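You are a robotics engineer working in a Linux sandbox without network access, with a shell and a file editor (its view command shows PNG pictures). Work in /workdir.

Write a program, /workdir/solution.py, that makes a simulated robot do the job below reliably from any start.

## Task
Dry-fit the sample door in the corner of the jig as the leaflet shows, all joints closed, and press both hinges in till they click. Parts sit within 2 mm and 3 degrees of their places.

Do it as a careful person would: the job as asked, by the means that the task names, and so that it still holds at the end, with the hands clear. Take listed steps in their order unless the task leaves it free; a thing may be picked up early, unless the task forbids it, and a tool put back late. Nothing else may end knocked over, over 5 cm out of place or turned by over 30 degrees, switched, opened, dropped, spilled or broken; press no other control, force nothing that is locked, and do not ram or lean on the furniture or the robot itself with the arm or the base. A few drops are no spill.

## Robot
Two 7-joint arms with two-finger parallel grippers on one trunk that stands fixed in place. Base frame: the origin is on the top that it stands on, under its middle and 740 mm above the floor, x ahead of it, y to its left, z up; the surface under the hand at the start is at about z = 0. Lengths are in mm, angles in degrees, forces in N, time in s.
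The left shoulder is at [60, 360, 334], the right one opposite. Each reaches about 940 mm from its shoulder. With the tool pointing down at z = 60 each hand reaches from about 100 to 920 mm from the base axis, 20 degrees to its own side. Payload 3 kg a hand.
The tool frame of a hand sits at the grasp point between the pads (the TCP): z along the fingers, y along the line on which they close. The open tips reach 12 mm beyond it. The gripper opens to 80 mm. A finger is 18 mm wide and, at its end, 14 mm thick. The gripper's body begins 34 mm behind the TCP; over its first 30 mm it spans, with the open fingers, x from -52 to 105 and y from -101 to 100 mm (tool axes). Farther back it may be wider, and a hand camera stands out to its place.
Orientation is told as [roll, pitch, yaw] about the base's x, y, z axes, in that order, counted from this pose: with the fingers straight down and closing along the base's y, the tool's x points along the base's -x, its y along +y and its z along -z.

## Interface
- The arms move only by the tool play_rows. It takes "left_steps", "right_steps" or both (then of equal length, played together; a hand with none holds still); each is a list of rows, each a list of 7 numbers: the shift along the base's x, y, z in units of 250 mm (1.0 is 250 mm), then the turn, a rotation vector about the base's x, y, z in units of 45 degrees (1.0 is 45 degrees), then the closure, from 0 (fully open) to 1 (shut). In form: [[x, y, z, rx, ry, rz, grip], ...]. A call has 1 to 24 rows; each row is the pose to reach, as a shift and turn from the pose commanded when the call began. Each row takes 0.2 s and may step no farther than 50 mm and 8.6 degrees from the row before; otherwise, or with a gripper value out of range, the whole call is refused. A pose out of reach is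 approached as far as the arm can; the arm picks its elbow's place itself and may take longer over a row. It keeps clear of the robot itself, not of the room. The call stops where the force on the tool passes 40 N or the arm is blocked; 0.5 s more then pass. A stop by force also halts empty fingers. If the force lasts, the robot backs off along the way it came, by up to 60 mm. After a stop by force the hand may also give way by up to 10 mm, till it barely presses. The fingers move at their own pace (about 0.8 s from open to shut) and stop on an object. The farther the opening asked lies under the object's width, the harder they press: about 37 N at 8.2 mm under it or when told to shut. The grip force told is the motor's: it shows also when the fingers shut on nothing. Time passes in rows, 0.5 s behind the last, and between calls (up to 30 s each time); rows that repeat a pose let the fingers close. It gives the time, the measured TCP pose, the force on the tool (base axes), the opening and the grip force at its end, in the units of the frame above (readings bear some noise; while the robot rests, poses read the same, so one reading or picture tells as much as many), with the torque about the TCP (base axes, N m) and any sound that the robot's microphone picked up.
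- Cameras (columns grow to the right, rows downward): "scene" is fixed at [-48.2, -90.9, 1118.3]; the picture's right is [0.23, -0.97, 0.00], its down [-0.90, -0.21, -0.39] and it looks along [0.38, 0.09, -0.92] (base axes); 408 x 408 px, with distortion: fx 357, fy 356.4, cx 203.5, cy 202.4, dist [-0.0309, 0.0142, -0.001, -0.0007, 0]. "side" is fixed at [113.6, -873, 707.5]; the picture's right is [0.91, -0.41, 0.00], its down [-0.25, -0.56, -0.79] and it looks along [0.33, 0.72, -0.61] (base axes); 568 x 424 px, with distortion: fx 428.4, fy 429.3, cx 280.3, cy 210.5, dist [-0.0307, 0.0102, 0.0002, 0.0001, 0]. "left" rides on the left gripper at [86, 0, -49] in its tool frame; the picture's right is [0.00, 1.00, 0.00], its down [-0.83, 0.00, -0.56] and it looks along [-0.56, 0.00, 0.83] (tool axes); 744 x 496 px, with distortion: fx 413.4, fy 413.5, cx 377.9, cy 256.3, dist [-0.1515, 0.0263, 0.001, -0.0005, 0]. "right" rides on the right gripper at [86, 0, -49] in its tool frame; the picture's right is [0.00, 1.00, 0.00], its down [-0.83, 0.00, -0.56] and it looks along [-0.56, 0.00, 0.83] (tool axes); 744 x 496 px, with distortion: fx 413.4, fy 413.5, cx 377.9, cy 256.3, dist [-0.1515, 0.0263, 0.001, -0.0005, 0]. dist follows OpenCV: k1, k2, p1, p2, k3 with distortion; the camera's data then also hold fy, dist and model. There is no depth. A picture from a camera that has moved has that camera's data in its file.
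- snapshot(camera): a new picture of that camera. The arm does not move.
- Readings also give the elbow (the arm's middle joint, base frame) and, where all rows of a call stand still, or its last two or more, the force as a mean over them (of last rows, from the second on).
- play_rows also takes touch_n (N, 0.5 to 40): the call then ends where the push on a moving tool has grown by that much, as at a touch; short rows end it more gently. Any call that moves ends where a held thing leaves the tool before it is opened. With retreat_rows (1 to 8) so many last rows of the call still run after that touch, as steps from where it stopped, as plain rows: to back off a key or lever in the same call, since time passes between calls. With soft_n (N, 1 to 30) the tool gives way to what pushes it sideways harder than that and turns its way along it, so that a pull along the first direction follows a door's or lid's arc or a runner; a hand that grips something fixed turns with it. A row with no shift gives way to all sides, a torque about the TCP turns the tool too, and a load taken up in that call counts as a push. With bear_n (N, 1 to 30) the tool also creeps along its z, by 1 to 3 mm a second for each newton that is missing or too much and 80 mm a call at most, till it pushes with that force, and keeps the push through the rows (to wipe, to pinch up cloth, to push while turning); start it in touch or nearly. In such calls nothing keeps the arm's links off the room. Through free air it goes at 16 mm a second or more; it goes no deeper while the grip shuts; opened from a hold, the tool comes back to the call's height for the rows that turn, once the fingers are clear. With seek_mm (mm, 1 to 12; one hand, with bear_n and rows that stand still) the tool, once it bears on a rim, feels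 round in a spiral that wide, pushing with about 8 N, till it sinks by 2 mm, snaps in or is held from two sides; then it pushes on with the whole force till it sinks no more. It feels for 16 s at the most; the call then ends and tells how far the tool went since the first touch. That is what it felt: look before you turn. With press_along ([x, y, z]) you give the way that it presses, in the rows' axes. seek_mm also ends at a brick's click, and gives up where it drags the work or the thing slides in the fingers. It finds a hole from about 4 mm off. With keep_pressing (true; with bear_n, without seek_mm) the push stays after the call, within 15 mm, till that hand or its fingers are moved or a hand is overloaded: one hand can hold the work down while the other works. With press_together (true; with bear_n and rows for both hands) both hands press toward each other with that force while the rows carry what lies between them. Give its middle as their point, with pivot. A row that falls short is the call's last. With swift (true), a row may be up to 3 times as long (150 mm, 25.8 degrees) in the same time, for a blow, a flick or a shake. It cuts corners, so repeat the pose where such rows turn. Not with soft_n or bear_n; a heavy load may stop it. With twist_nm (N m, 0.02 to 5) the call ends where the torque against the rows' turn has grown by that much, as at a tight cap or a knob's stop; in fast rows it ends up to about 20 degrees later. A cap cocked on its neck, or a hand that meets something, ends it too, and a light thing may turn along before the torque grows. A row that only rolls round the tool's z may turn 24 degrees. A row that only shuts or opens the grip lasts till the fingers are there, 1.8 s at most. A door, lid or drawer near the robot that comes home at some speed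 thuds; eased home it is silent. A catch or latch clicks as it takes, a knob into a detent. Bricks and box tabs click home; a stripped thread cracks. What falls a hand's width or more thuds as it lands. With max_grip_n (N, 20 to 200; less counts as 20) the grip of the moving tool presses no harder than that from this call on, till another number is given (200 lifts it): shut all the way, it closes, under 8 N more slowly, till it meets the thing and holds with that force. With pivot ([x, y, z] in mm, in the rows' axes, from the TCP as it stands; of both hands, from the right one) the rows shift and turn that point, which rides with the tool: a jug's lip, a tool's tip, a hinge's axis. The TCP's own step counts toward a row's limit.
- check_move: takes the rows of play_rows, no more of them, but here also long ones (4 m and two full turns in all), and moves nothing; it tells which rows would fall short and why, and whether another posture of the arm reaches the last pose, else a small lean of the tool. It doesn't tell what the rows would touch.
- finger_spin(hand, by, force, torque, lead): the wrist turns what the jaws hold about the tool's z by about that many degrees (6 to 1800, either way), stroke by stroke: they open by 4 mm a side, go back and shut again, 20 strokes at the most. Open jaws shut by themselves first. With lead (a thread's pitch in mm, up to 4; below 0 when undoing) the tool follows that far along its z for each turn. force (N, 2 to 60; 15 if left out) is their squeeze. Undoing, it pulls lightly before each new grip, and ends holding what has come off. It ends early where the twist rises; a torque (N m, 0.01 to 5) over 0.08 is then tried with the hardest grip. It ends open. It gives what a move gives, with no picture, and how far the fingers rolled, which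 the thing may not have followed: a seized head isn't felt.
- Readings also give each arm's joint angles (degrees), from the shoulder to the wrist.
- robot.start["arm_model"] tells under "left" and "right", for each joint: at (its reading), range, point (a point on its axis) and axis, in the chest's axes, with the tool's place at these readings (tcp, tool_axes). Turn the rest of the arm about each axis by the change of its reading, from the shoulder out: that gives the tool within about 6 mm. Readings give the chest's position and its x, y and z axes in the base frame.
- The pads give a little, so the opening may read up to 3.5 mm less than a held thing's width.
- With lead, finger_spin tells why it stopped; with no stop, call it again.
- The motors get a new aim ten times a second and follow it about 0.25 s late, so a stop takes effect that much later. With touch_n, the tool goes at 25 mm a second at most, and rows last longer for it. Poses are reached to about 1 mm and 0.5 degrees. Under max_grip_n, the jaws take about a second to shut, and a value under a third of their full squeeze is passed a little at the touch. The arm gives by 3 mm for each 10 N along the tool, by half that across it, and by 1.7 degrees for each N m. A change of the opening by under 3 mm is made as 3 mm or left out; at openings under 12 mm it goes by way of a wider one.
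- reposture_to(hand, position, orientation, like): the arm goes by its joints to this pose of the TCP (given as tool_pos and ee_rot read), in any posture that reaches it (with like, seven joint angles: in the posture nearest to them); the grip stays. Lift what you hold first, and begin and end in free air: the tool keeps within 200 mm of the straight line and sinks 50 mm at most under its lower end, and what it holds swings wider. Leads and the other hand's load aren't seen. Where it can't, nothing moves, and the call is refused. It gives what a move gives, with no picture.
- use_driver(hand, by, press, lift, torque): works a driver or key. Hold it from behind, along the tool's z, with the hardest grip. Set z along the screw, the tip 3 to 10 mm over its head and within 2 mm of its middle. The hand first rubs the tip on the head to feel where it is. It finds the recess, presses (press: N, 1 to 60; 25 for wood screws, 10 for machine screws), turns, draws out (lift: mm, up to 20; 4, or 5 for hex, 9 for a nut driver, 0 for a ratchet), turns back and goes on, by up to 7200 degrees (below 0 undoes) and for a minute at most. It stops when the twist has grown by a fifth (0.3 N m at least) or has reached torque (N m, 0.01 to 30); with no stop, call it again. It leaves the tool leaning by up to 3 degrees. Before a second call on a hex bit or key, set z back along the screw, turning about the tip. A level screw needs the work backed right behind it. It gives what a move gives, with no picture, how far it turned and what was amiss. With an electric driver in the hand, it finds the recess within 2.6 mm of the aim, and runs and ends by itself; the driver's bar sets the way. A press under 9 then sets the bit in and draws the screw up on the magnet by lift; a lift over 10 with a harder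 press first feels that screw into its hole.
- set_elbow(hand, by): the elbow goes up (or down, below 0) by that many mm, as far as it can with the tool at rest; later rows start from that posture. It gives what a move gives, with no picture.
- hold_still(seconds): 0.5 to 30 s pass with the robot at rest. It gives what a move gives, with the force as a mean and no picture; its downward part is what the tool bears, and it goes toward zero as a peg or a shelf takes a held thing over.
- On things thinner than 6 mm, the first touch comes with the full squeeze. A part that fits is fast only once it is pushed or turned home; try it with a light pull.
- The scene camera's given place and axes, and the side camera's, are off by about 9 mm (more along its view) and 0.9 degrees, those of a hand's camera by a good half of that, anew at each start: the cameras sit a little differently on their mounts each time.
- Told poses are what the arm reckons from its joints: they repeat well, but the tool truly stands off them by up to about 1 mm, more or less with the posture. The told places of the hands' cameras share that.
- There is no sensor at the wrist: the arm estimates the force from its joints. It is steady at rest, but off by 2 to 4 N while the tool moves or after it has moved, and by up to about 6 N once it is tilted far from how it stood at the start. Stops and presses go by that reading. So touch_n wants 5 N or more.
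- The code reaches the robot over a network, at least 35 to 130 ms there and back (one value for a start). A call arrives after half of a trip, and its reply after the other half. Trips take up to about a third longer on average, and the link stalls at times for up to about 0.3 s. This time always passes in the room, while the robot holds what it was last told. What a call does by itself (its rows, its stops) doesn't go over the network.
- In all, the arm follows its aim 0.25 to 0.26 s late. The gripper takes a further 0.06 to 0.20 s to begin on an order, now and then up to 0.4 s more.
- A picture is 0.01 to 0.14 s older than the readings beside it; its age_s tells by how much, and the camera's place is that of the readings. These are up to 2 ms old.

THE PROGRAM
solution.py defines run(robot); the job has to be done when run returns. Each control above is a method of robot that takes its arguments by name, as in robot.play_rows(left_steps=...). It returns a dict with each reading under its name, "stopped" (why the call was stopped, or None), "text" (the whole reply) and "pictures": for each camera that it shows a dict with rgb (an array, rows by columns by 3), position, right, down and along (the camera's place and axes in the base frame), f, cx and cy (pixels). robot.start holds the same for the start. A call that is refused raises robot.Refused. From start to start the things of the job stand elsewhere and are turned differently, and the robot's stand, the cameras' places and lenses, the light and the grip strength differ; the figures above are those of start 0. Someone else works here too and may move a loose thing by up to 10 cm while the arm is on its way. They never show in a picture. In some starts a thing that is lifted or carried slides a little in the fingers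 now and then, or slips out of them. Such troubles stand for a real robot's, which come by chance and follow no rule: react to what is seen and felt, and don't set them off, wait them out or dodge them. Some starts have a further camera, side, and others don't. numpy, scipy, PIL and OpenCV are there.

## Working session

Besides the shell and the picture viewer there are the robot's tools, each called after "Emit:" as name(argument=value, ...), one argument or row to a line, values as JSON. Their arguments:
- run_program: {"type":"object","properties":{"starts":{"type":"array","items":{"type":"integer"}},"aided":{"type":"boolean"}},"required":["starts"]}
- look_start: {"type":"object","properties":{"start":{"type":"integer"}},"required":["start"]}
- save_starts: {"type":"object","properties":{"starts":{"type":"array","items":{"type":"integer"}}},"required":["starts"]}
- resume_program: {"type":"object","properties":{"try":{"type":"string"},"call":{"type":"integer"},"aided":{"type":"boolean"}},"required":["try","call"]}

Start 0 reads:
time: 0.0
left_tool_pos: [546.1, 122.0, 277.5]
left_ee_rot: [0.0, 0.1, 0.1]
left_ft_force: [0.0, 0.0, 0.0]
left_moment: [0.0, 0.0, 0.0]
left_finger_gap: 80.0
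left_gripper_force: 0.0
left_joint angles: [19.7, 2.4, 6.4, 124.0, -0.3, 53.7, 26.3]
left_elbow: [145.9, 318.9, 646.1]
right_tool_pos: [516.3, -445.4, 259.5]
right_ee_rot: [0.0, 0.0, 0.0]
right_ft_force: [0.0, 0.0, 0.0]
right_moment: [0.0, 0.0, 0.0]
right_finger_gap: 80.0
right_gripper_force: 0.1
right_joint angles: [-10.7, -8.7, 0.1, 140.1, 0.0, 48.6, -10.7]
right_elbow: [93.1, -365.9, 659.1]
chest position: [-0.2, -0.1, 333.9]
chest axes: [[1.0, 0.0004, 0.0], [-0.0004, 1.0, 0.0], [0.0, 0.0, 1.0]]
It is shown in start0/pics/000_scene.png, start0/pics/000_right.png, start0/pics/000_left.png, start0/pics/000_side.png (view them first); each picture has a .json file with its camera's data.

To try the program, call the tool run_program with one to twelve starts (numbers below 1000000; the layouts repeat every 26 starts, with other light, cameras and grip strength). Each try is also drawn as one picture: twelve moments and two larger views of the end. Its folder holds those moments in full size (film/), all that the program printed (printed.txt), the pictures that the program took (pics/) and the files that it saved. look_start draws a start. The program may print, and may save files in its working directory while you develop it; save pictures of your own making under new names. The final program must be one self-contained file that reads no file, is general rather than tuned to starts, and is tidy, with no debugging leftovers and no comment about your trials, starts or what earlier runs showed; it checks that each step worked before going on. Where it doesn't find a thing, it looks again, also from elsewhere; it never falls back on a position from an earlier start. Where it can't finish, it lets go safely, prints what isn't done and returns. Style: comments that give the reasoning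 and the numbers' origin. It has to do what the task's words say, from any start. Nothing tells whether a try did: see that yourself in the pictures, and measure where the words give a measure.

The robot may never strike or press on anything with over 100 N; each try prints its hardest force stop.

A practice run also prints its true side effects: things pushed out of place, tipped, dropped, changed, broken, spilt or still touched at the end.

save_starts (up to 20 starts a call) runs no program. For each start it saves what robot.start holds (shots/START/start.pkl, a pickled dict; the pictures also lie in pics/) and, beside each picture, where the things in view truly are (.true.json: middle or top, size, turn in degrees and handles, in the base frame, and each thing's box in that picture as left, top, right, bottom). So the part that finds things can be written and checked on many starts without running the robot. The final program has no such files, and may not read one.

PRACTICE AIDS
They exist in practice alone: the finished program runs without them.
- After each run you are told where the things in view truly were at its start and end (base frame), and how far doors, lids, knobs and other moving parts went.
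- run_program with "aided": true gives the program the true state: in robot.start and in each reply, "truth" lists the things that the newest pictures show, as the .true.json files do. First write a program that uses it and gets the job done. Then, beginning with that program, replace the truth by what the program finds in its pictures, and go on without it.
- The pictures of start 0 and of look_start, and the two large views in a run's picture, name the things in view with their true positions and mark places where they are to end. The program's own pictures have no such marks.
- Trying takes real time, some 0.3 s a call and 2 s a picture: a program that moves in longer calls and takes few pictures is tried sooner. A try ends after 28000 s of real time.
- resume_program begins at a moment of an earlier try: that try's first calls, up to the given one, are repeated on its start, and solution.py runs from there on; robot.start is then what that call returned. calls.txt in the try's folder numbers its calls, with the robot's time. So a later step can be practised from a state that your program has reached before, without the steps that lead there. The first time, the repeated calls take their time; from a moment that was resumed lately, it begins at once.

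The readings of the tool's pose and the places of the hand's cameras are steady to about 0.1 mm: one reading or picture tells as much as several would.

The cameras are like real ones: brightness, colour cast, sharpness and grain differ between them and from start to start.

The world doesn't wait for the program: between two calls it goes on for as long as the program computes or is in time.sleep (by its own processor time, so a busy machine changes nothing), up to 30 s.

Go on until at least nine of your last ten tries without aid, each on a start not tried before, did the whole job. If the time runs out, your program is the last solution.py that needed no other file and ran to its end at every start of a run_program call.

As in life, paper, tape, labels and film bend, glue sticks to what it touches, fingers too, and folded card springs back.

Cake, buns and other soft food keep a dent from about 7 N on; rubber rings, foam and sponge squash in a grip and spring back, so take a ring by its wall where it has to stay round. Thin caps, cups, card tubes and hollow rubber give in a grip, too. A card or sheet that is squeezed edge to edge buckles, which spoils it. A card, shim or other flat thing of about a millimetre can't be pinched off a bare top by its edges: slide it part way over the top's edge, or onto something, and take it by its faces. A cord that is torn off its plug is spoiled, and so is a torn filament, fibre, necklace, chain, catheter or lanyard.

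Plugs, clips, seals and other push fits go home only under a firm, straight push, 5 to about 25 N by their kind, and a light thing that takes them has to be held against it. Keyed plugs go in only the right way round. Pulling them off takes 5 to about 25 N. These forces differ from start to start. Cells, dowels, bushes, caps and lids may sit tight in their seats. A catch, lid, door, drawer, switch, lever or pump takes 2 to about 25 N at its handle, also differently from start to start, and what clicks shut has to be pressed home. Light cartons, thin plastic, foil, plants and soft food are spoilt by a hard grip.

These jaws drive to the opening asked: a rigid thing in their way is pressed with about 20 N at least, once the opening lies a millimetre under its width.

```bash
cd /workdir; ls -laR . | head -50; cat start0/pics/*.json; nproc; free -g
```

```text
.:
total 16
drwxr-xr-x  4 agent agent 4096 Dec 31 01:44 .
drwxr-xr-x 22 root  root  4096 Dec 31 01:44 ..
drwxr-xr-x  2 agent agent 4096 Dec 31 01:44 pics
drwxr-xr-x  3 agent agent 4096 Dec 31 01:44 start0

./pics:
total 8
drwxr-xr-x 2 agent agent 4096 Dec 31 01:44 .
drwxr-xr-x 4 agent agent 4096 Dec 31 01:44 ..

./start0:
total 12
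drwxr-xr-x 3 agent agent 4096 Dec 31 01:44 .
drwxr-xr-x 4 agent agent 4096 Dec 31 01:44 ..
drwxr-xr-x 2 agent agent 4096 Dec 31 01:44 pics

./start0/pics:
total 1592
drwxr-xr-x 2 agent agent   4096 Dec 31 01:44 .
drwxr-xr-x 3 agent agent   4096 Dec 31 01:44 ..
-rw-r--r-- 1 agent agent    270 Jan  1  1970 000_left.json
-rw-r--r-- 1 agent agent 452140 Jan  1  1970 000_left.png
-rw-r--r-- 1 agent agent    268 Jan  1  1970 000_right.json
-rw-r--r-- 1 agent agent 495850 Jan  1  1970 000_right.png
-rw-r--r-- 1 agent agent    275 Jan  1  1970 000_scene.json
-rw-r--r-- 1 agent agent 274079 Jan  1  1970 000_scene.png
-rw-r--r-- 1 agent agent    273 Jan  1  1970 000_side.json
-rw-r--r-- 1 agent agent 374345 Jan  1  1970 000_side.png
{"position": [460.1, 122.0, 326.5], "right": [-0.0027, 1.0, 0.0014], "down": [0.8274, 0.0014, 0.5617], "along": [0.5617, 0.0026, -0.8274], "f": 413.4, "cx": 377.9, "cy": 256.3, "fy": 413.5, "dist": [-0.1515, 0.0263, 0.001, -0.0005, 0], "model": "radial", "age_s": 0.032}{"position": [430.1, -445.9, 309.1], "right": [-0.0018, 1.0, 0.0012], "down": [0.827, 0.0008, 0.5622], "along": [0.5622, 0.002, -0.827], "f": 413.4, "cx": 377.9, "cy": 256.3, "fy": 413.5, "dist": [-0.1515, 0.0263, 0.001, -0.0005, 0], "model": "radial", "age_s": 0.044}{"position": [-48.2, -90.9, 1118.3], "right": [0.2253, -0.9743, 0.0], "down": [-0.8981, -0.2077, -0.3877], "along": [0.3777, 0.0874, -0.9218], "f": 357.0, "cx": 203.5, "cy": 202.4, "fy": 356.4, "dist": [-0.0309, 0.0142, -0.001, -0.0007, 0], "model": "radial", "age_s": 0.098}{"position": [113.6, -873.0, 707.5], "right": [0.911, -0.4123, 0.0], "down": [-0.2513, -0.5553, -0.7928], "along": [0.3269, 0.7223, -0.6095], "f": 428.4, "cx": 280.3, "cy": 210.5, "fy": 429.3, "dist": [-0.0307, 0.0102, 0.0002, 0.0001, 0], "model": "radial",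 "age_s": 0.108}2
               total        used        free      shared  buff/cache   available
Mem:               3           0           3           0           0           3
Swap:              0           0           0
```

View /workdir/start0/pics/000_scene.png

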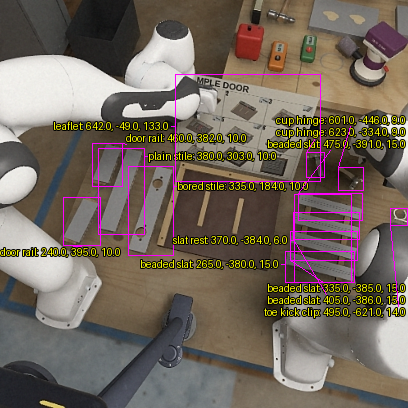

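View /workdir/start0/pics/000_right.png

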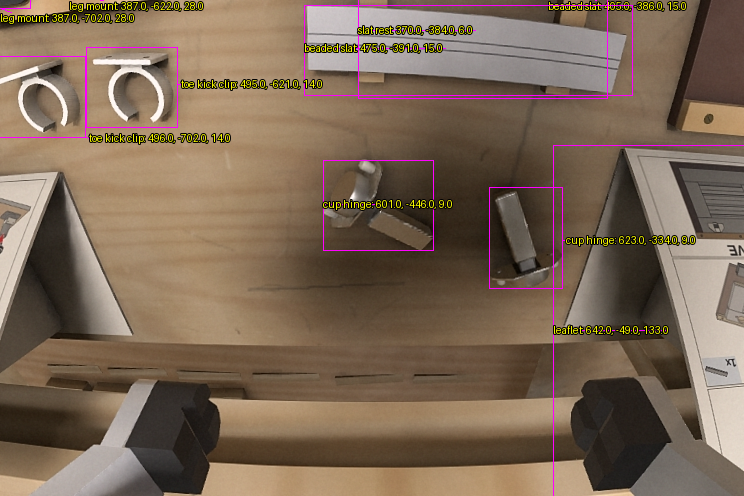

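View /workdir/start0/pics/000_left.png

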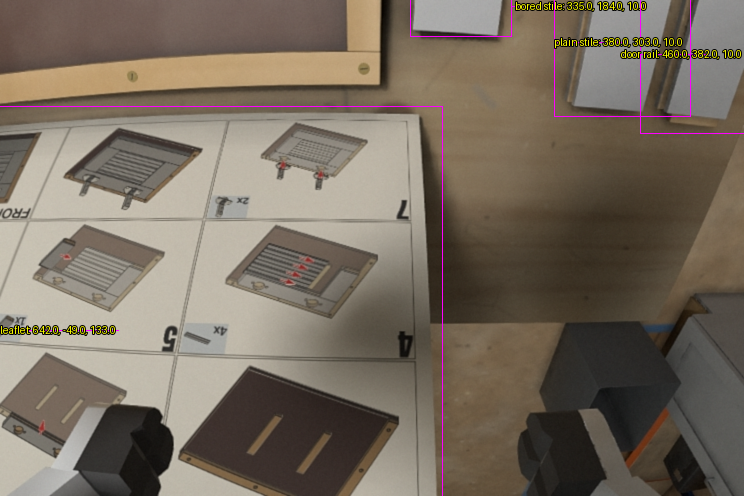

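View /workdir/start0/pics/000_side.png

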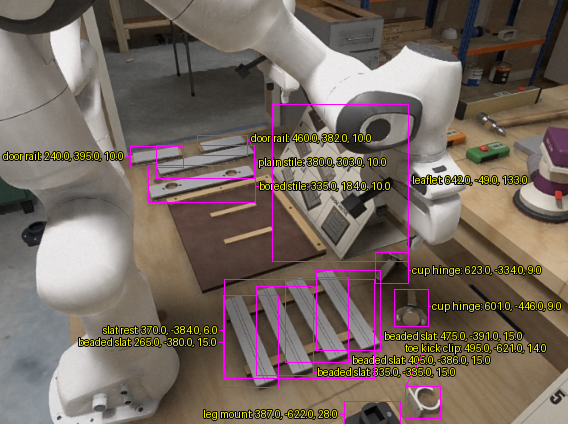

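Emit:
save_starts(
  starts=[0,1,2,3,4,5,6,7,8,9,10,11,12,13,14,15,16,17,18,19],
)

```text
shots/0: start.pkl, pics/000_scene.true.json, pics/000_right.true.json, pics/000_left.true.json, pics/000_side.true.json
shots/1: start.pkl, pics/000_scene.true.json, pics/000_right.true.json, pics/000_left.true.json, pics/000_side.true.json
shots/2: start.pkl, pics/000_scene.true.json, pics/000_right.true.json, pics/000_left.true.json, pics/000_side.true.json
shots/3: start.pkl, pics/000_scene.true.json, pics/000_right.true.json, pics/000_left.true.json, pics/000_side.true.json
shots/4: start.pkl, pics/000_scene.true.json, pics/000_right.true.json, pics/000_left.true.json, pics/000_side.true.json
shots/5: start.pkl, pics/000_scene.true.json, pics/000_right.true.json, pics/000_left.true.json, pics/000_side.true.json
shots/6: start.pkl, pics/000_scene.true.json, pics/000_right.true.json, pics/000_left.true.json, pics/000_side.true.json
shots/7: start.pkl, pics/000_scene.true.json, pics/000_right.true.json, pics/000_left.true.json, pics/000_side.true.json
shots/8: start.pkl, pics/000_scene.true.json, pics/000_right.true.json, pics/000_left.true.json, pics/000_side.true.json
shots/9: start.pkl, pics/000_scene.true.json, pics/000_right.true.json, pics/000_left.true.json, pics/000_side.true.json
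shots/10: start.pkl, pics/000_scene.true.json, pics/000_right.true.json, pics/000_left.true.json, pics/000_side.true.json
shots/11: start.pkl, pics/000_scene.true.json, pics/000_right.true.json, pics/000_left.true.json, pics/000_side.true.json
shots/12: start.pkl, pics/000_scene.true.json, pics/000_right.true.json, pics/000_left.true.json, pics/000_side.true.json
shots/13: start.pkl, pics/000_scene.true.json, pics/000_right.true.json, pics/000_left.true.json, pics/000_side.true.json
shots/14: start.pkl, pics/000_scene.true.json, pics/000_right.true.json, pics/000_left.true.json, pics/000_side.true.json
shots/15: start.pkl, pics/000_scene.true.json, pics/000_right.true.json, pics/000_left.true.json, pics/000_side.true.json
shots/16: start.pkl, pics/000_scene.true.json, pics/000_right.true.json, pics/000_left.true.json, pics/000_side.true.json
shots/17: start.pkl, pics/000_scene.true.json, pics/000_right.true.json, pics/000_left.true.json, pics/000_side.true.json
shots/18: start.pkl, pics/000_scene.true.json, pics/000_right.true.json, pics/000_left.true.json, pics/000_side.true.json
shots/19: start.pkl, pics/000_scene.true.json, pics/000_right.true.json, pics/000_left.true.json, pics/000_side.true.json
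```

Emit:
save_starts(
  starts=[20,21,22,23,24,25],
)

```text
shots/20: start.pkl, pics/000_scene.true.json, pics/000_right.true.json, pics/000_left.true.json, pics/000_side.true.json
shots/21: start.pkl, pics/000_scene.true.json, pics/000_right.true.json, pics/000_left.true.json, pics/000_side.true.json
shots/22: start.pkl, pics/000_scene.true.json, pics/000_right.true.json, pics/000_left.true.json, pics/000_side.true.json
shots/23: start.pkl, pics/000_scene.true.json, pics/000_right.true.json, pics/000_left.true.json, pics/000_side.true.json
shots/24: start.pkl, pics/000_scene.true.json, pics/000_right.true.json, pics/000_left.true.json, pics/000_side.true.json
shots/25: start.pkl, pics/000_scene.true.json, pics/000_right.true.json, pics/000_left.true.json, pics/000_side.true.json
```

```bash
cd /workdir; ls shots/0/pics; cat shots/0/pics/000_scene.true.json; echo; python3 -c "
import pickle
d=pickle.load(open('shots/0/start.pkl','rb'))
for k,v in d.items():
    if k=='pictures':
        for c,p in v.items(): print(c,{a:(b if a!='rgb' else b.shape) for a,b in p.items()})
    else: print(k,':',v)
"; python3 -V; python3 -c "import cv2,scipy,numpy;print(cv2.__version__,scipy.__version__,numpy.__version__)"; pip list 2>/dev/null
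```

```text
000_left.json
000_left.png
000_left.true.json
000_right.json
000_right.png
000_right.true.json
000_scene.json
000_scene.png
000_scene.true.json
000_side.json
000_side.png
000_side.true.json
{"time_s": 0.0, "things": [{"name": "bored stile", "centre": [335.0, 184.0, 10.0], "size": [305.0, 57.0, 19.0], "yaw": -1.0, "tilt": 0, "foot_top_z": [0.0, 19.0], "box": [128, 166, 173, 255]}, {"name": "door rail", "centre": [240.0, 395.0, 10.0], "size": [161.0, 57.0, 19.0], "yaw": -6.0, "tilt": 0, "foot_top_z": [0.0, 19.0], "box": [63, 197, 100, 245]}, {"name": "door rail", "centre": [460.0, 382.0, 10.0], "size": [161.0, 57.0, 19.0], "yaw": 0.0, "tilt": 0, "foot_top_z": [0.0, 19.0], "box": [92, 143, 122, 186]}, {"name": "plain stile", "centre": [380.0, 303.0, 10.0], "size": [305.0, 57.0, 19.0], "yaw": 0.0, "tilt": 0, "foot_top_z": [0.0, 19.0], "box": [98, 148, 144, 234]}, {"name": "beaded slat", "centre": [265.0, -380.0, 15.0], "size": [209.0, 40.0, 6.0], "yaw": -92.0, "tilt": 0, "foot_top_z": [12.0, 18.0], "box": [285, 251, 354, 282]}, {"name": "beaded slat", "centre": [335.0, -385.0, 15.0], "size": [209.0, 40.0, 6.0], "yaw": -93.0, "tilt": 0, "foot_top_z": [12.0, 18.0], "box": [290, 231, 357, 260]}, {"name": "beaded slat", "centre": [405.0, -386.0, 15.0], "size": [209.0, 40.0, 6.0], "yaw": -92.0, "tilt": 0, "foot_top_z": [12.0, 18.0], "box": [293, 212, 359, 239]}, {"name": "beaded slat", "centre": [475.0, -391.0, 15.0], "size": [209.0, 40.0, 6.0], "yaw": -93.0, "tilt": 0, "foot_top_z": [12.0, 18.0], "box": [298, 193, 362, 220]}, {"name": "cup hinge", "centre": [623.0, -334.0, 9.0], "size": [64.0, 36.0, 83.0], "yaw": -67.0, "tilt": 107, "foot_top_z": [-20.0, 38.0], "box": [306, 152, 324, 177]}, {"name": "cup hinge", "centre": [601.0, -446.0, 9.0], "size": [64.0, 36.0, 83.0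], "yaw": 142.0, "tilt": 107, "foot_top_z": [-20.0, 38.0], "box": [338, 167, 363, 190]}, {"name": "leaflet", "centre": [642.0, -49.0, 133.0], "size": [420.0, 193.0, 265.0], "yaw": -90.0, "tilt": 0, "foot_top_z": [0.0, 265.0], "box": [175, 74, 320, 181]}, {"name": "slat rest", "centre": [370.0, -384.0, 6.0], "size": [148.0, 264.0, 12.0], "yaw": -93.0, "tilt": 0, "foot_top_z": [0.0, 12.0], "box": [294, 194, 351, 282]}, {"name": "toe kick clip", "centre": [495.0, -621.0, 14.0], "size": [42.0, 46.0, 28.0], "yaw": -96.0, "tilt": 0, "foot_top_z": [0.0, 28.0], "box": [390, 208, 407, 225]}, {"name": "leg mount", "centre": [387.0, -622.0, 28.0], "size": [84.0, 48.0, 40.0], "yaw": 0.0, "tilt": 0, "foot_top_z": [8.0, 48.0]}, {"name": "toe kick clip", "centre": [496.0, -702.0, 14.0], "size": [42.0, 46.0, 28.0], "yaw": -82.0, "tilt": 0, "foot_top_z": [0.0, 28.0]}, {"name": "leg mount", "centre": [387.0, -702.0, 28.0], "size": [84.0, 48.0, 40.0], "yaw": 0.0, "tilt": 0, "foot_top_z": [8.0, 48.0]}]}
stopped : None
text : time: 0.0
left_tool_pos: [546.1, 122.0, 277.5]
left_ee_rot: [0.0, 0.1, 0.1]
left_ft_force: [0.0, 0.0, 0.0]
left_moment: [0.0, 0.0, 0.0]
left_finger_gap: 80.0
left_gripper_force: 0.0
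left_joint angles: [19.7, 2.4, 6.4, 124.0, -0.3, 53.7, 26.3]
left_elbow: [145.9, 318.9, 646.1]
right_tool_pos: [516.3, -445.4, 259.5]
right_ee_rot: [0.0, 0.0, 0.0]
right_ft_force: [0.0, 0.0, 0.0]
right_moment: [0.0, 0.0, 0.0]
right_finger_gap: 80.0
right_gripper_force: 0.1
right_joint angles: [-10.7, -8.7, 0.1, 140.1, 0.0, 48.6, -10.7]
right_elbow: [93.1, -365.9, 659.1]
chest position: [-0.2, -0.1, 333.9]
chest axes: [[1.0, 0.0004, 0.0], [-0.0004, 1.0, 0.0], [0.0, 0.0, 1.0]]
time : 0.0
left_tool_pos : [546.1, 122.0, 277.5]
left_ee_rot : [0.0, 0.1, 0.1]
left_ft_force : [0.0, 0.0, 0.0]
left_moment : [0.0, 0.0, 0.0]
left_finger_gap : 80.0
left_gripper_force : 0.0
left_joint angles : [19.7, 2.4, 6.4, 124.0, -0.3, 53.7, 26.3]
left_elbow : [145.9, 318.9, 646.1]
right_tool_pos : [516.3, -445.4, 259.5]
right_ee_rot : [0.0, 0.0, 0.0]
right_ft_force : [0.0, 0.0, 0.0]
right_moment : [0.0, 0.0, 0.0]
right_finger_gap : 80.0
right_gripper_force : 0.1
right_joint angles : [-10.7, -8.7, 0.1, 140.1, 0.0, 48.6, -10.7]
right_elbow : [93.1, -365.9, 659.1]
chest position : [-0.2, -0.1, 333.9]
chest axes : [[1.0, 0.0004, 0.0], [-0.0004, 1.0, 0.0], [0.0, 0.0, 1.0]]
scene {'position': array([ -48.2,  -90.9, 1118.3]), 'right': array([ 0.2253, -0.9743,  0.    ]), 'down': array([-0.8981, -0.2077, -0.3877]), 'along': array([ 0.3777,  0.0874, -0.9218]), 'f': 357.0, 'cx': 203.5, 'cy': 202.4, 'fy': 356.4, 'dist': array([-0.0309,  0.0142, -0.001 , -0.0007,  0.    ]), 'model': 'radial', 'age_s': 0.098, 'rgb': (408, 408, 3)}
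right {'position': array([ 430.1, -445.9,  309.1]), 'right': array([-0.0018,  1.    ,  0.0012]), 'down': array([8.270e-01, 8.000e-04, 5.622e-01]), 'along': array([ 0.5622,  0.002 , -0.827 ]), 'f': 413.4, 'cx': 377.9, 'cy': 256.3, 'fy': 413.5, 'dist': array([-0.1515,  0.0263,  0.001 , -0.0005,  0.    ]), 'model': 'radial', 'age_s': 0.044, 'rgb': (496, 744, 3)}
left {'position': array([460.1, 122. , 326.5]), 'right': array([-0.0027,  1.    ,  0.0014]), 'down': array([0.8274, 0.0014, 0.5617]), 'along': array([ 0.5617,  0.0026, -0.8274]), 'f': 413.4, 'cx': 377.9, 'cy': 256.3, 'fy': 413.5, 'dist': array([-0.1515,  0.0263,  0.001 , -0.0005,  0.    ]), 'model': 'radial', 'age_s': 0.032, 'rgb': (496, 744, 3)}
side {'position': array([ 113.6, -873. ,  707.5]), 'right': array([ 0.911 , -0.4123,  0.    ]), 'down': array([-0.2513, -0.5553, -0.7928]), 'along': array([ 0.3269,  0.7223, -0.6095]), 'f': 428.4, 'cx': 280.3, 'cy': 210.5, 'fy': 429.3, 'dist': array([-0.0307,  0.0102,  0.0002,  0.0001,  0.    ]), 'model': 'radial', 'age_s': 0.108, 'rgb': (424, 568, 3)}
arm_model : {'left': {'at': [19.74, 2.4, 6.39, 124.03, -0.32, 53.66, 26.35], 'range': [[-164.0, 164.0], [-99.0, 99.0], [-164.0, 164.0], [6.0, 174.0], [-164.0, 164.0], [-33.0, 179.0], [-209.0, 119.0]], 'point': [[60.0, 360.0, 0.0], [60.0, 360.0, 0.0], [72.4, 355.5, 315.8], [146.4, 319.2, 312.3], [467.5, 160.9, 150.8], [467.5, 160.9, 150.8], [546.3, 121.9, 43.7]], 'axis': [[0.0, 0.0, -1.0], [0.3377, 0.9412, 0.0], [-0.0394, 0.0141, -0.9991], [0.4404, 0.8978, -0.0047], [-0.7213, 0.3569, 0.5936], [0.4433, 0.8964, -0.0002], [0.0011, -0.0004, 1.0]], 'slides': [False, False, False, False, False, False, False], 'tcp': [546.2, 122.0, -56.3], 'tool_axes': [[-1.0, -0.0006, 0.0011], [-0.0006, 1.0, 0.0004], [-0.0011, 0.0004, -1.0]]}, 'right':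 {'at': [-10.72, -8.7, 0.08, 140.13, 0.01, 48.6, -10.66], 'range': [[-164.0, 164.0], [-99.0, 99.0], [-164.0, 164.0], [6.0, 174.0], [-164.0, 164.0], [-33.0, 179.0], [-209.0, 119.0]], 'point': [[60.0, -360.0, 0.0], [60.0, -360.0, 0.0], [13.0, -351.1, 312.4], [93.2, -366.2, 324.9], [429.8, -429.5, 132.7], [429.8, -429.5, 132.7], [516.2, -445.7, 25.6]], 'axis': [[0.0, 0.0, 1.0], [0.1861, 0.9825, 0.0], [-0.1487, 0.0282, 0.9885], [0.1848, 0.9828, -0.0002], [0.7369, -0.1387, -0.6617], [0.1848, 0.9828, -0.0001], [-0.0005, 0.0, -1.0]], 'slides': [False, False, False, False, False, False, False], 'tcp': [516.1, -445.7, -74.4], 'tool_axes': [[-1.0, -0.0001, 0.0005], [-0.0001, 1.0, 0.0], [-0.0005, 0.0, -1.0]]}}
Python 3.13.15
4.12.0 1.16.1 2.3.5
```

```bash
cd /workdir; cat > /tmp/a.py <<'E'
import json,pickle,glob,numpy as np,cv2
ims=[]
for s in range(26):
    d=pickle.load(open(f'shots/{s}/start.pkl','rb'))
    th={}
    for f in glob.glob(f'shots/{s}/pics/*.true.json'):
        for t in json.load(open(f))['things']:
            th[(t['name'],tuple(t['centre']))]=t
    print('== ',s,list(d['pictures']),d['left_tool_pos'],d['right_tool_pos'],d['chest position'])
    for k,t in sorted(th.items()):
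        print('   ',t['name'],t['centre'],t['size'],t['yaw'],t['tilt'])
    ims.append(d['pictures']['scene']['rgb'])
print([i.shape for i in ims])
E
python3 /tmp/a.py | head -150
```

```text
==  0 ['scene', 'right', 'left', 'side'] [546.1, 122.0, 277.5] [516.3, -445.4, 259.5] [-0.2, -0.1, 333.9]
    beaded slat [265.0, -380.0, 15.0] [209.0, 40.0, 6.0] -92.0 0
    beaded slat [335.0, -385.0, 15.0] [209.0, 40.0, 6.0] -93.0 0
    beaded slat [405.0, -386.0, 15.0] [209.0, 40.0, 6.0] -92.0 0
    beaded slat [475.0, -391.0, 15.0] [209.0, 40.0, 6.0] -93.0 0
    bored stile [335.0, 184.0, 10.0] [305.0, 57.0, 19.0] -1.0 0
    cup hinge [601.0, -446.0, 9.0] [64.0, 36.0, 83.0] 142.0 107
    cup hinge [623.0, -334.0, 9.0] [64.0, 36.0, 83.0] -67.0 107
    door rail [240.0, 395.0, 10.0] [161.0, 57.0, 19.0] -6.0 0
    door rail [460.0, 382.0, 10.0] [161.0, 57.0, 19.0] 0.0 0
    leaflet [642.0, -49.0, 133.0] [420.0, 193.0, 265.0] -90.0 0
    leg mount [387.0, -702.0, 28.0] [84.0, 48.0, 40.0] 0.0 0
    leg mount [387.0, -622.0, 28.0] [84.0, 48.0, 40.0] 0.0 0
    plain stile [380.0, 303.0, 10.0] [305.0, 57.0, 19.0] 0.0 0
    slat rest [370.0, -384.0, 6.0] [148.0, 264.0, 12.0] -93.0 0
    toe kick clip [495.0, -621.0, 14.0] [42.0, 46.0, 28.0] -96.0 0
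    toe kick clip [496.0, -702.0, 14.0] [42.0, 46.0, 28.0] -82.0 0
==  1 ['scene', 'right', 'left', 'side'] [675.6, 178.7, 261.6] [515.9, -318.4, 265.4] [0.1, -0.0, 334.0]
    beaded slat [216.0, -302.0, 15.0] [209.0, 40.0, 6.0] -114.0 0
    beaded slat [279.0, -333.0, 15.0] [209.0, 40.0, 6.0] -115.0 0
    beaded slat [343.0, -360.0, 15.0] [209.0, 40.0, 6.0] -114.0 0
    beaded slat [406.0, -391.0, 15.0] [209.0, 40.0, 6.0] -115.0 0
    bored stile [265.0, 252.0, 10.0] [305.0, 57.0, 19.0] 7.0 0
    cup hinge [556.0, -323.0, 9.0] [64.0, 36.0, 83.0] 32.0 107
    cup hinge [563.0, -476.0, 9.0] [64.0, 36.0, 83.0] 108.0 107
    door rail [309.0, 450.0, 10.0] [161.0, 57.0, 19.0] 2.0 0
    door rail [548.0, 436.0, 10.0] [161.0, 57.0, 19.0] -7.0 0
    leaflet [641.0, -24.0, 133.0] [420.0, 193.0, 265.0] -93.0 0
    line laser [920.0, 35.0, 211.0] [85.0, 65.0, 102.0] -90.0 0Traceback (most recent call last):
  File "/tmp/a.py", line 11, in <module>
    print('   ',t['name'],t['centre'],t['size'],t['yaw'],t['tilt'])
                                      ~^^^^^^^^
KeyError: 'size'
```

```bash
cd /workdir; cat > /tmp/a.py <<'E'
import json,pickle,glob,numpy as np,cv2
ims=[]
for s in range(26):
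    d=pickle.load(open(f'shots/{s}/start.pkl','rb'))
    th={}
    for f in glob.glob(f'shots/{s}/pics/*.true.json'):
        for t in json.load(open(f))['things']:
            th[(t['name'],tuple(t.get('centre',())))]=t
    print('== ',s,len(d['pictures']),d['left_tool_pos'],d['right_tool_pos'])
    from collections import defaultdict
    g=defaultdict(list)
    for k,t in sorted(th.items()):
        c=t.get('centre')
        if c: g[t['name']].append('(%d,%d,%d|%d%s)'%(*c,t.get('yaw',0),'' if not t.get('tilt') else ' t%d'%t['tilt']))
        else: g[t['name']].append(str(t))
    print('  '+'; '.join(k+' '+''.join(v) for k,v in g.items()))
    ims.append(d['pictures']['scene']['rgb'])
print(set(i.shape for i in ims))
ims=[cv2.resize(i,(408,408)) for i in ims]+[np.zeros((408,408,3),np.uint8)]*4
for k in range(0,26,12):
    sub=(ims[k:k+12]+[ims[-1]]*12)[:12]
    m=np.vstack([np.hstack(sub[i:i+4]) for i in range(0,12,4)])
    cv2.imwrite(f'/tmp/m{k}.png',m[...,::-1])
E
python3 /tmp/a.py
```

```text
==  0 4 [546.1, 122.0, 277.5] [516.3, -445.4, 259.5]
  beaded slat (265,-380,15|-92)(335,-385,15|-93)(405,-386,15|-92)(475,-391,15|-93); bored stile (335,184,10|-1); cup hinge (601,-446,9|142 t107)(623,-334,9|-67 t107); door rail (240,395,10|-6)(460,382,10|0); leaflet (642,-49,133|-90); leg mount (387,-702,28|0)(387,-622,28|0); plain stile (380,303,10|0); slat rest (370,-384,6|-93); toe kick clip (495,-621,14|-96)(496,-702,14|-82)
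==  1 4 [675.6, 178.7, 261.6] [515.9, -318.4, 265.4]
  beaded slat (216,-302,15|-114)(279,-333,15|-115)(343,-360,15|-114)(406,-391,15|-115); bored stile (265,252,10|7); cup hinge (556,-323,9|32 t107)(563,-476,9|108 t107); door rail (309,450,10|2)(548,436,10|-7); leaflet (641,-24,133|-93); line laser (920,35,211|-90); line laser switch (915,40,273|0); moisture meter (926,-70,174|0); moisture meter power button (895,-70,191|0); plain stile (346,347,10|-1); slat rest (312,-346,6|-114)
==  2 4 [592.2, 203.9, 275.5] [505.4, -260.8, 338.4]
  beaded slat (272,-328,15|-88)(342,-328,15|-89)(412,-324,15|-88)(482,-324,15|-89); bored stile (360,254,10|-7); cup hinge (632,-293,9|-148 t107)(643,-467,9|57 t107); door rail (288,431,10|3)(564,408,10|108); leaflet (654,3,133|-90); line laser (920,35,211|-90); line laser switch (915,40,273|0); moisture meter power button (895,-70,191|0); palm sander switch (898,-418,223|0); plain stile (332,346,10|-1); slat rest (377,-325,6|-88)
==  3 4 [515.3, 359.3, 351.0] [565.8, -115.0, 289.8]
  battery pack (930,-280,297|-130); beaded slat (198,-204,15|-106)(265,-225,15|-107)(333,-243,15|-106)(399,-264,15|-107); bored stile (356,350,10|-1); cup hinge (514,-256,9|-44 t107)(687,-136,9|-104 t107); door rail (286,544,10|4)(498,540,10|-2); leaflet (642,150,133|-90); moisture meter (926,30,174|0); moisture meter power button (895,30,191|0); palm sander switch (898,-318,223|0); plain stile (367,447,10|-3); slat rest (299,-233,6|-106)
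==  4 4 [576.7, 344.5, 253.5] [625.2, -217.3, 307.8]
  battery pack (930,-280,297|-130); beaded slat (198,-263,15|-73)(266,-245,15|-74)(332,-223,15|-73)(400,-205,15|-74); bored stile (332,349,10|4); cup hinge (507,-369,9|-75 t107)(579,-194,9|-65 t107); door rail (146,525,10|21)(492,548,10|3); leaflet (647,95,133|-90); moisture meter power button (895,30,191|0); palm sander (957,-247,221|-130); palm sander switch (898,-318,223|0); plain stile (404,439,10|-2); sander pad (930,-280,166|0)
==  5 4 [608.3, 141.3, 251.4] [546.1, -295.5, 332.7]
  beaded slat (268,-346,15|-98)(337,-358,15|-99)(407,-366,15|-98)(476,-378,15|-99); bored stile (363,244,10|-4); cup hinge (594,-414,9|-54 t107)(628,-285,9|151 t107); door rail (302,441,10|-5)(534,429,10|0); leaflet (642,-11,133|-91); line laser (920,35,211|-90); moisture meter (926,-70,174|0); moisture meter power button (895,-70,191|0); palm sander switch (898,-418,223|0); plain stile (395,341,10|-5); slat rest (372,-361,6|-98)
==  6 4 [603.9, 248.4, 271.2] [513.2, -195.6, 246.0]
  beaded slat (229,-258,15|-90)(299,-261,15|-92)(369,-261,15|-90)(439,-264,15|-92); bored stile (383,346,10|0); cup hinge (535,-327,9|-136 t107)(645,-206,9|31 t107); door rail (303,555,10|0)(552,469,10|-5); leaflet (654,103,133|-90); line laser (920,135,211|-90); line laser switch (915,140,273|0); moisture meter power button (895,30,191|0); plain stile (300,449,10|2); slat rest (334,-260,6|-91); toe kick clip (495,-471,14|-96)
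==  7 4 [539.0, 267.6, 310.7] [600.7, -125.0, 254.5]
  battery pack (930,-280,297|-130); beaded slat (151,-222,15|-85)(221,-218,15|-86)(291,-210,15|-85)(361,-206,15|-86); bored stile (345,334,10|1); cup hinge (463,-221,9|-43 t107)(609,-187,9|-53 t107); door rail (304,532,10|-11)(507,539,10|-7); laser measure read button (960,-70,189|0); leaflet (648,121,133|-90); moisture meter (926,30,174|0); moisture meter power button (895,30,191|0); palm sander switch (898,-318,223|0); plain stile (456,439,10|2)
==  8 4 [534.8, 275.9, 341.1] [578.6, -147.9, 262.6]
  battery pack (930,-280,297|-130); beaded slat (216,-297,15|-63)(279,-267,15|-64)(341,-234,15|-63)(404,-204,15|-64); bored stile (370,356,10|3); cup hinge (619,-309,9|40 t107)(670,-181,9|-119 t107); door rail (227,545,10|-175)(455,522,10|0); leaflet (654,103,133|-90); moisture meter power button (895,30,191|0); palm sander (957,-247,221|-130); palm sander switch (898,-318,223|0); plain stile (377,438,10|-1); slat rest (310,-249,6|-63)
==  9 4 [521.3, 379.3, 342.5] [531.4, -179.4, 291.6]
  battery pack (880,-280,297|-130); beaded slat (151,-209,15|-96)(220,-219,15|-97)(290,-225,15|-96)(359,-235,15|-97); bored stile (310,357,10|0); cup hinge (528,-204,9|149 t107)(552,-338,9|158 t107); door rail (193,535,10|0)(558,482,10|108); leaflet (604,103,133|-90); moisture meter power button (845,30,191|0); palm sander (907,-247,221|-130); plain stile (300,435,10|2); sander pad (880,-280,166|0); slat rest (255,-221,6|-97)
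==  10 4 [610.9, 197.5, 340.5] [586.4, -262.5, 295.8]
  battery pack (930,-330,297|-130); beaded slat (187,-243,15|-114)(250,-274,15|-116)(314,-302,15|-114)(377,-333,15|-116); bored stile (462,301,10|-1); cup hinge (539,-423,9|-79 t107)(609,-261,9|-75 t107); door rail (224,468,10|-5)(521,463,10|179); leaflet (647,29,133|-91); line laser (920,85,211|-90); line laser switch (915,90,273|0); palm sander (957,-297,221|-130); plain stile (377,388,10|-1); sander pad (930,-330,166|0)
==  11 4 [575.2, 226.0, 275.0] [574.1, -284.2, 251.1]
  beaded slat (212,-232,15|-98)(281,-244,15|-99)(350,-253,15|-98)(419,-266,15|-99); bored stile (308,369,10|4); cup hinge (514,-395,9|-97 t107)(632,-223,9|-40 t107); door rail (264,542,10|-6)(592,432,10|-15); leaflet (654,103,133|-90); leg mount (387,-472,28|0); line laser switch (915,140,273|0); palm sander switch (898,-318,223|0); plain stile (276,453,10|1); slat rest (316,-248,6|-99); toe kick clip (495,-471,14|-96)
==  12 4 [497.5, 146.0, 311.9] [508.4, -334.7, 324.9]
  battery pack (930,-380,297|-130); beaded slat (245,-317,15|-91)(315,-321,15|-92)(385,-321,15|-91)(455,-325,15|-92); bored stile (370,249,10|-1); cup hinge (554,-327,9|-23 t107)(592,-255,9|39 t107); door rail (312,437,10|-7)(617,366,10|77); leaflet (654,3,133|-90); leg mount (387,-572,28|0); palm sander switch (898,-418,223|0); plain stile (377,347,10|3); slat rest (350,-320,6|-92); toe kick clip (495,-571,14|-96)
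==  13 4 [568.1, 380.0, 319.4] [579.3, -101.3, 350.1]
  battery pack (930,-280,297|-130); beaded slat (211,-200,15|-103)(279,-219,15|-104)(347,-233,15|-103)(415,-251,15|-104); bored stile (375,348,10|1); cup hinge (547,-217,9|91 t107)(587,-347,9|77 t107); door rail (237,523,10|3)(554,545,10|-13); laser measure read button (960,-70,189|0); leaflet (644,78,133|-91); moisture meter (926,30,174|0); moisture meter power button (895,30,191|0); palm sander switch (898,-318,223|0); plain stile (421,434,10|4)
==  14 4 [542.7, 395.4, 281.0] [582.4, -165.0, 245.6]
  battery pack (930,-280,297|-130); beaded slat (213,-218,15|-104)(280,-237,15|-105)(348,-253,15|-104)(415,-273,15|-105); bored stile (375,348,10|1); cup hinge (545,-278,9|83 t107)(606,-175,9|87 t107); door rail (172,493,10|135)(603,525,10|-2); leaflet (650,102,133|-89); moisture meter power button (895,30,191|0); palm sander switch (899,-317,223|0); plain stile (425,426,10|0); sander pad (930,-280,166|0); slat rest (314,-244,6|-105)
==  15 4 [599.8, 153.1, 272.7] [485.8, -282.4, 277.4]
  beaded slat (203,-269,15|-105)(270,-290,15|-106)(338,-307,15|-105)(404,-328,15|-106); bored stile (285,297,10|6); cup hinge (527,-258,9|-58 t107)(531,-370,9|-107 t107); door rail (163,508,10|5)(403,485,10|0); leaflet (594,53,133|-90); line laser (870,85,211|-90); moisture meter (876,-20,174|0); moisture meter power button (845,-20,191|0); plain stile (372,395,10|-2); slat rest (304,-297,6|-106); toe kick clip (445,-521,14|-96)
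==  16 4 [574.6, 363.7, 301.4] [563.5, -211.3, 342.8]
  beaded slat (193,-193,15|-99)(262,-206,15|-100)(331,-216,15|-99)(400,-229,15|-100); bored stile (376,336,10|3); cup hinge (490,-364,9|-179 t107)(622,-181,9|123 t107); door rail (238,531,10|5)(616,460,10|-89); leaflet (654,103,133|-90); line laser (920,135,211|-90); palm sander (957,-247,221|-130); palm sander switch (899,-317,223|0); plain stile (385,449,10|0); sander pad (930,-280,166|0); toe kick clip (495,-471,14|-96)
==  17 4 [542.2, 303.3, 311.3] [660.7, -156.1, 340.2]
  battery pack (930,-280,297|-130); beaded slat (191,-232,15|-85)(261,-228,15|-86)(331,-220,15|-85)(401,-216,15|-86); bored stile (320,343,10|1); cup hinge (504,-210,9|-124 t107)(639,-182,9|-102 t107); door rail (284,548,10|-1)(463,541,10|-2); leaflet (645,95,133|-89); moisture meter power button (895,30,191|0); palm sander (957,-247,221|-130); palm sander switch (899,-317,223|0); plain stile (478,445,10|-2); sander pad (930,-280,166|0)
==  18 4 [685.6, 124.0, 332.3] [479.1, -392.5, 311.0]
  beaded slat (220,-335,15|-93)(290,-342,15|-94)(360,-344,15|-93)(429,-351,15|-94); bored stile (319,241,10|-176); cup hinge (597,-422,9|-102 t107)(656,-305,9|-105 t107); door rail (272,460,10|4)(591,367,10|103); leaflet (641,-17,133|-92); line laser (920,35,211|-90); line laser switch (915,40,273|0); moisture meter (926,-70,174|0); moisture meter power button (895,-70,191|0); plain stile (350,351,10|8); slat rest (325,-342,6|-94)
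==  19 4 [636.6, 192.4, 272.8] [586.6, -297.7, 244.2]
  battery pack (930,-380,297|-130); beaded slat (246,-377,15|-72)(313,-357,15|-73)(379,-334,15|-72)(447,-314,15|-73); bored stile (347,251,10|-5); cup hinge (594,-296,9|-98 t107)(647,-410,9|-177 t107); door rail (257,428,10|-1)(520,451,10|2); leaflet (654,3,133|-90); line laser (920,35,211|-90); palm sander (958,-347,221|-130); plain stile (418,346,10|-3); sander pad (930,-380,166|0); slat rest (346,-345,6|-72)
==  20 4 [510.8, 238.6, 341.1] [629.7, -148.4, 343.0]
  battery pack (880,-280,297|-130); beaded slat (155,-216,15|-86)(225,-215,15|-88)(295,-209,15|-86)(365,-207,15|-88); bored stile (310,336,10|-1); cup hinge (467,-276,9|175 t107)(575,-181,9|-102 t107); door rail (208,537,10|-5)(405,541,10|11); laser measure read button (910,-70,189|0); leaflet (604,103,133|-90); moisture meter power button (845,30,191|0); palm sander (907,-247,221|-130); plain stile (283,437,10|2); sander pad (880,-280,166|0)
==  21 4 [512.7, 264.0, 296.2] [577.6, -173.2, 280.8]
  battery pack (930,-280,297|-130); beaded slat (194,-265,15|-80)(263,-255,15|-81)(332,-241,15|-80)(401,-231,15|-81); bored stile (350,349,10|0); cup hinge (495,-147,42|-70)(637,-265,9|-154 t107); door rail (312,529,10|9)(557,510,10|21); leaflet (654,103,133|-90); moisture meter power button (895,30,191|0); palm sander (957,-247,221|-130); palm sander switch (898,-318,223|0); plain stile (293,428,10|-1); sander pad (930,-280,166|0)
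==  22 4 [528.4, 218.8, 287.4] [589.1, -205.5, 316.3]
  battery pack (930,-280,297|-130); beaded slat (191,-250,15|-91)(261,-254,15|-93)(331,-255,15|-91)(401,-259,15|-93); bored stile (353,350,10|1); cup hinge (515,-188,9|116 t107)(611,-328,9|88 t107); door rail (228,519,10|-12)(414,513,10|9); leaflet (643,101,133|-90); line laser switch (915,140,273|0); palm sander (957,-247,221|-130); palm sander switch (898,-318,223|0); plain stile (409,425,10|0); sander pad (930,-280,166|0)
==  23 4 [372.8, 510.3, 347.4] [558.9, 52.6, 335.3]
  battery pack (930,120,297|-130); beaded slat (206,145,15|-74)(274,162,15|-75)(341,182,15|-74)(409,199,15|-75); bored stile (333,758,10|1); cup hinge (521,46,9|-164 t107)(608,184,9|-98 t107); door rail (175,858,10|10)(506,952,10|0); leaflet (654,503,133|-90); leg mount (387,-72,28|0); palm sander switch (898,83,223|0); plain stile (431,848,10|1); toe kick clip (495,-152,14|-82)(495,-71,14|-96)
==  24 4 [616.4, 108.3, 350.0] [432.0, -293.3, 255.8]
  beaded slat (275,-354,15|-94)(345,-362,15|-95)(415,-365,15|-94)(485,-372,15|-95); bored stile (361,247,10|1); cup hinge (622,-467,9|-36 t107)(683,-300,9|47 t107); door rail (293,412,10|2)(477,409,10|-1); leaflet (645,-6,133|-89); leg mount (387,-572,28|0); line laser (920,35,211|-90); line laser switch (915,40,273|0); moisture meter power button (895,-70,191|0); plain stile (382,326,10|0); slat rest (380,-362,6|-94)
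==  25 4 [526.5, 318.5, 311.2] [615.2, -274.1, 271.3]
  battery pack (930,-280,297|-130); beaded slat (189,-264,15|-74)(257,-247,15|-75)(324,-227,15|-74)(392,-210,15|-75); bench driver (937,-470,299|0 t180); bored stile (373,341,10|-3); cup hinge (598,-342,9|107 t107)(676,-203,9|-103 t107); door rail (261,521,10|180)(569,535,10|3); leaflet (650,111,133|-89); palm sander (957,-247,221|-130); plain stile (430,432,10|2); sander pad (930,-280,166|0); toe kick clip (495,-471,14|-96)
{(408, 408, 3)}
```

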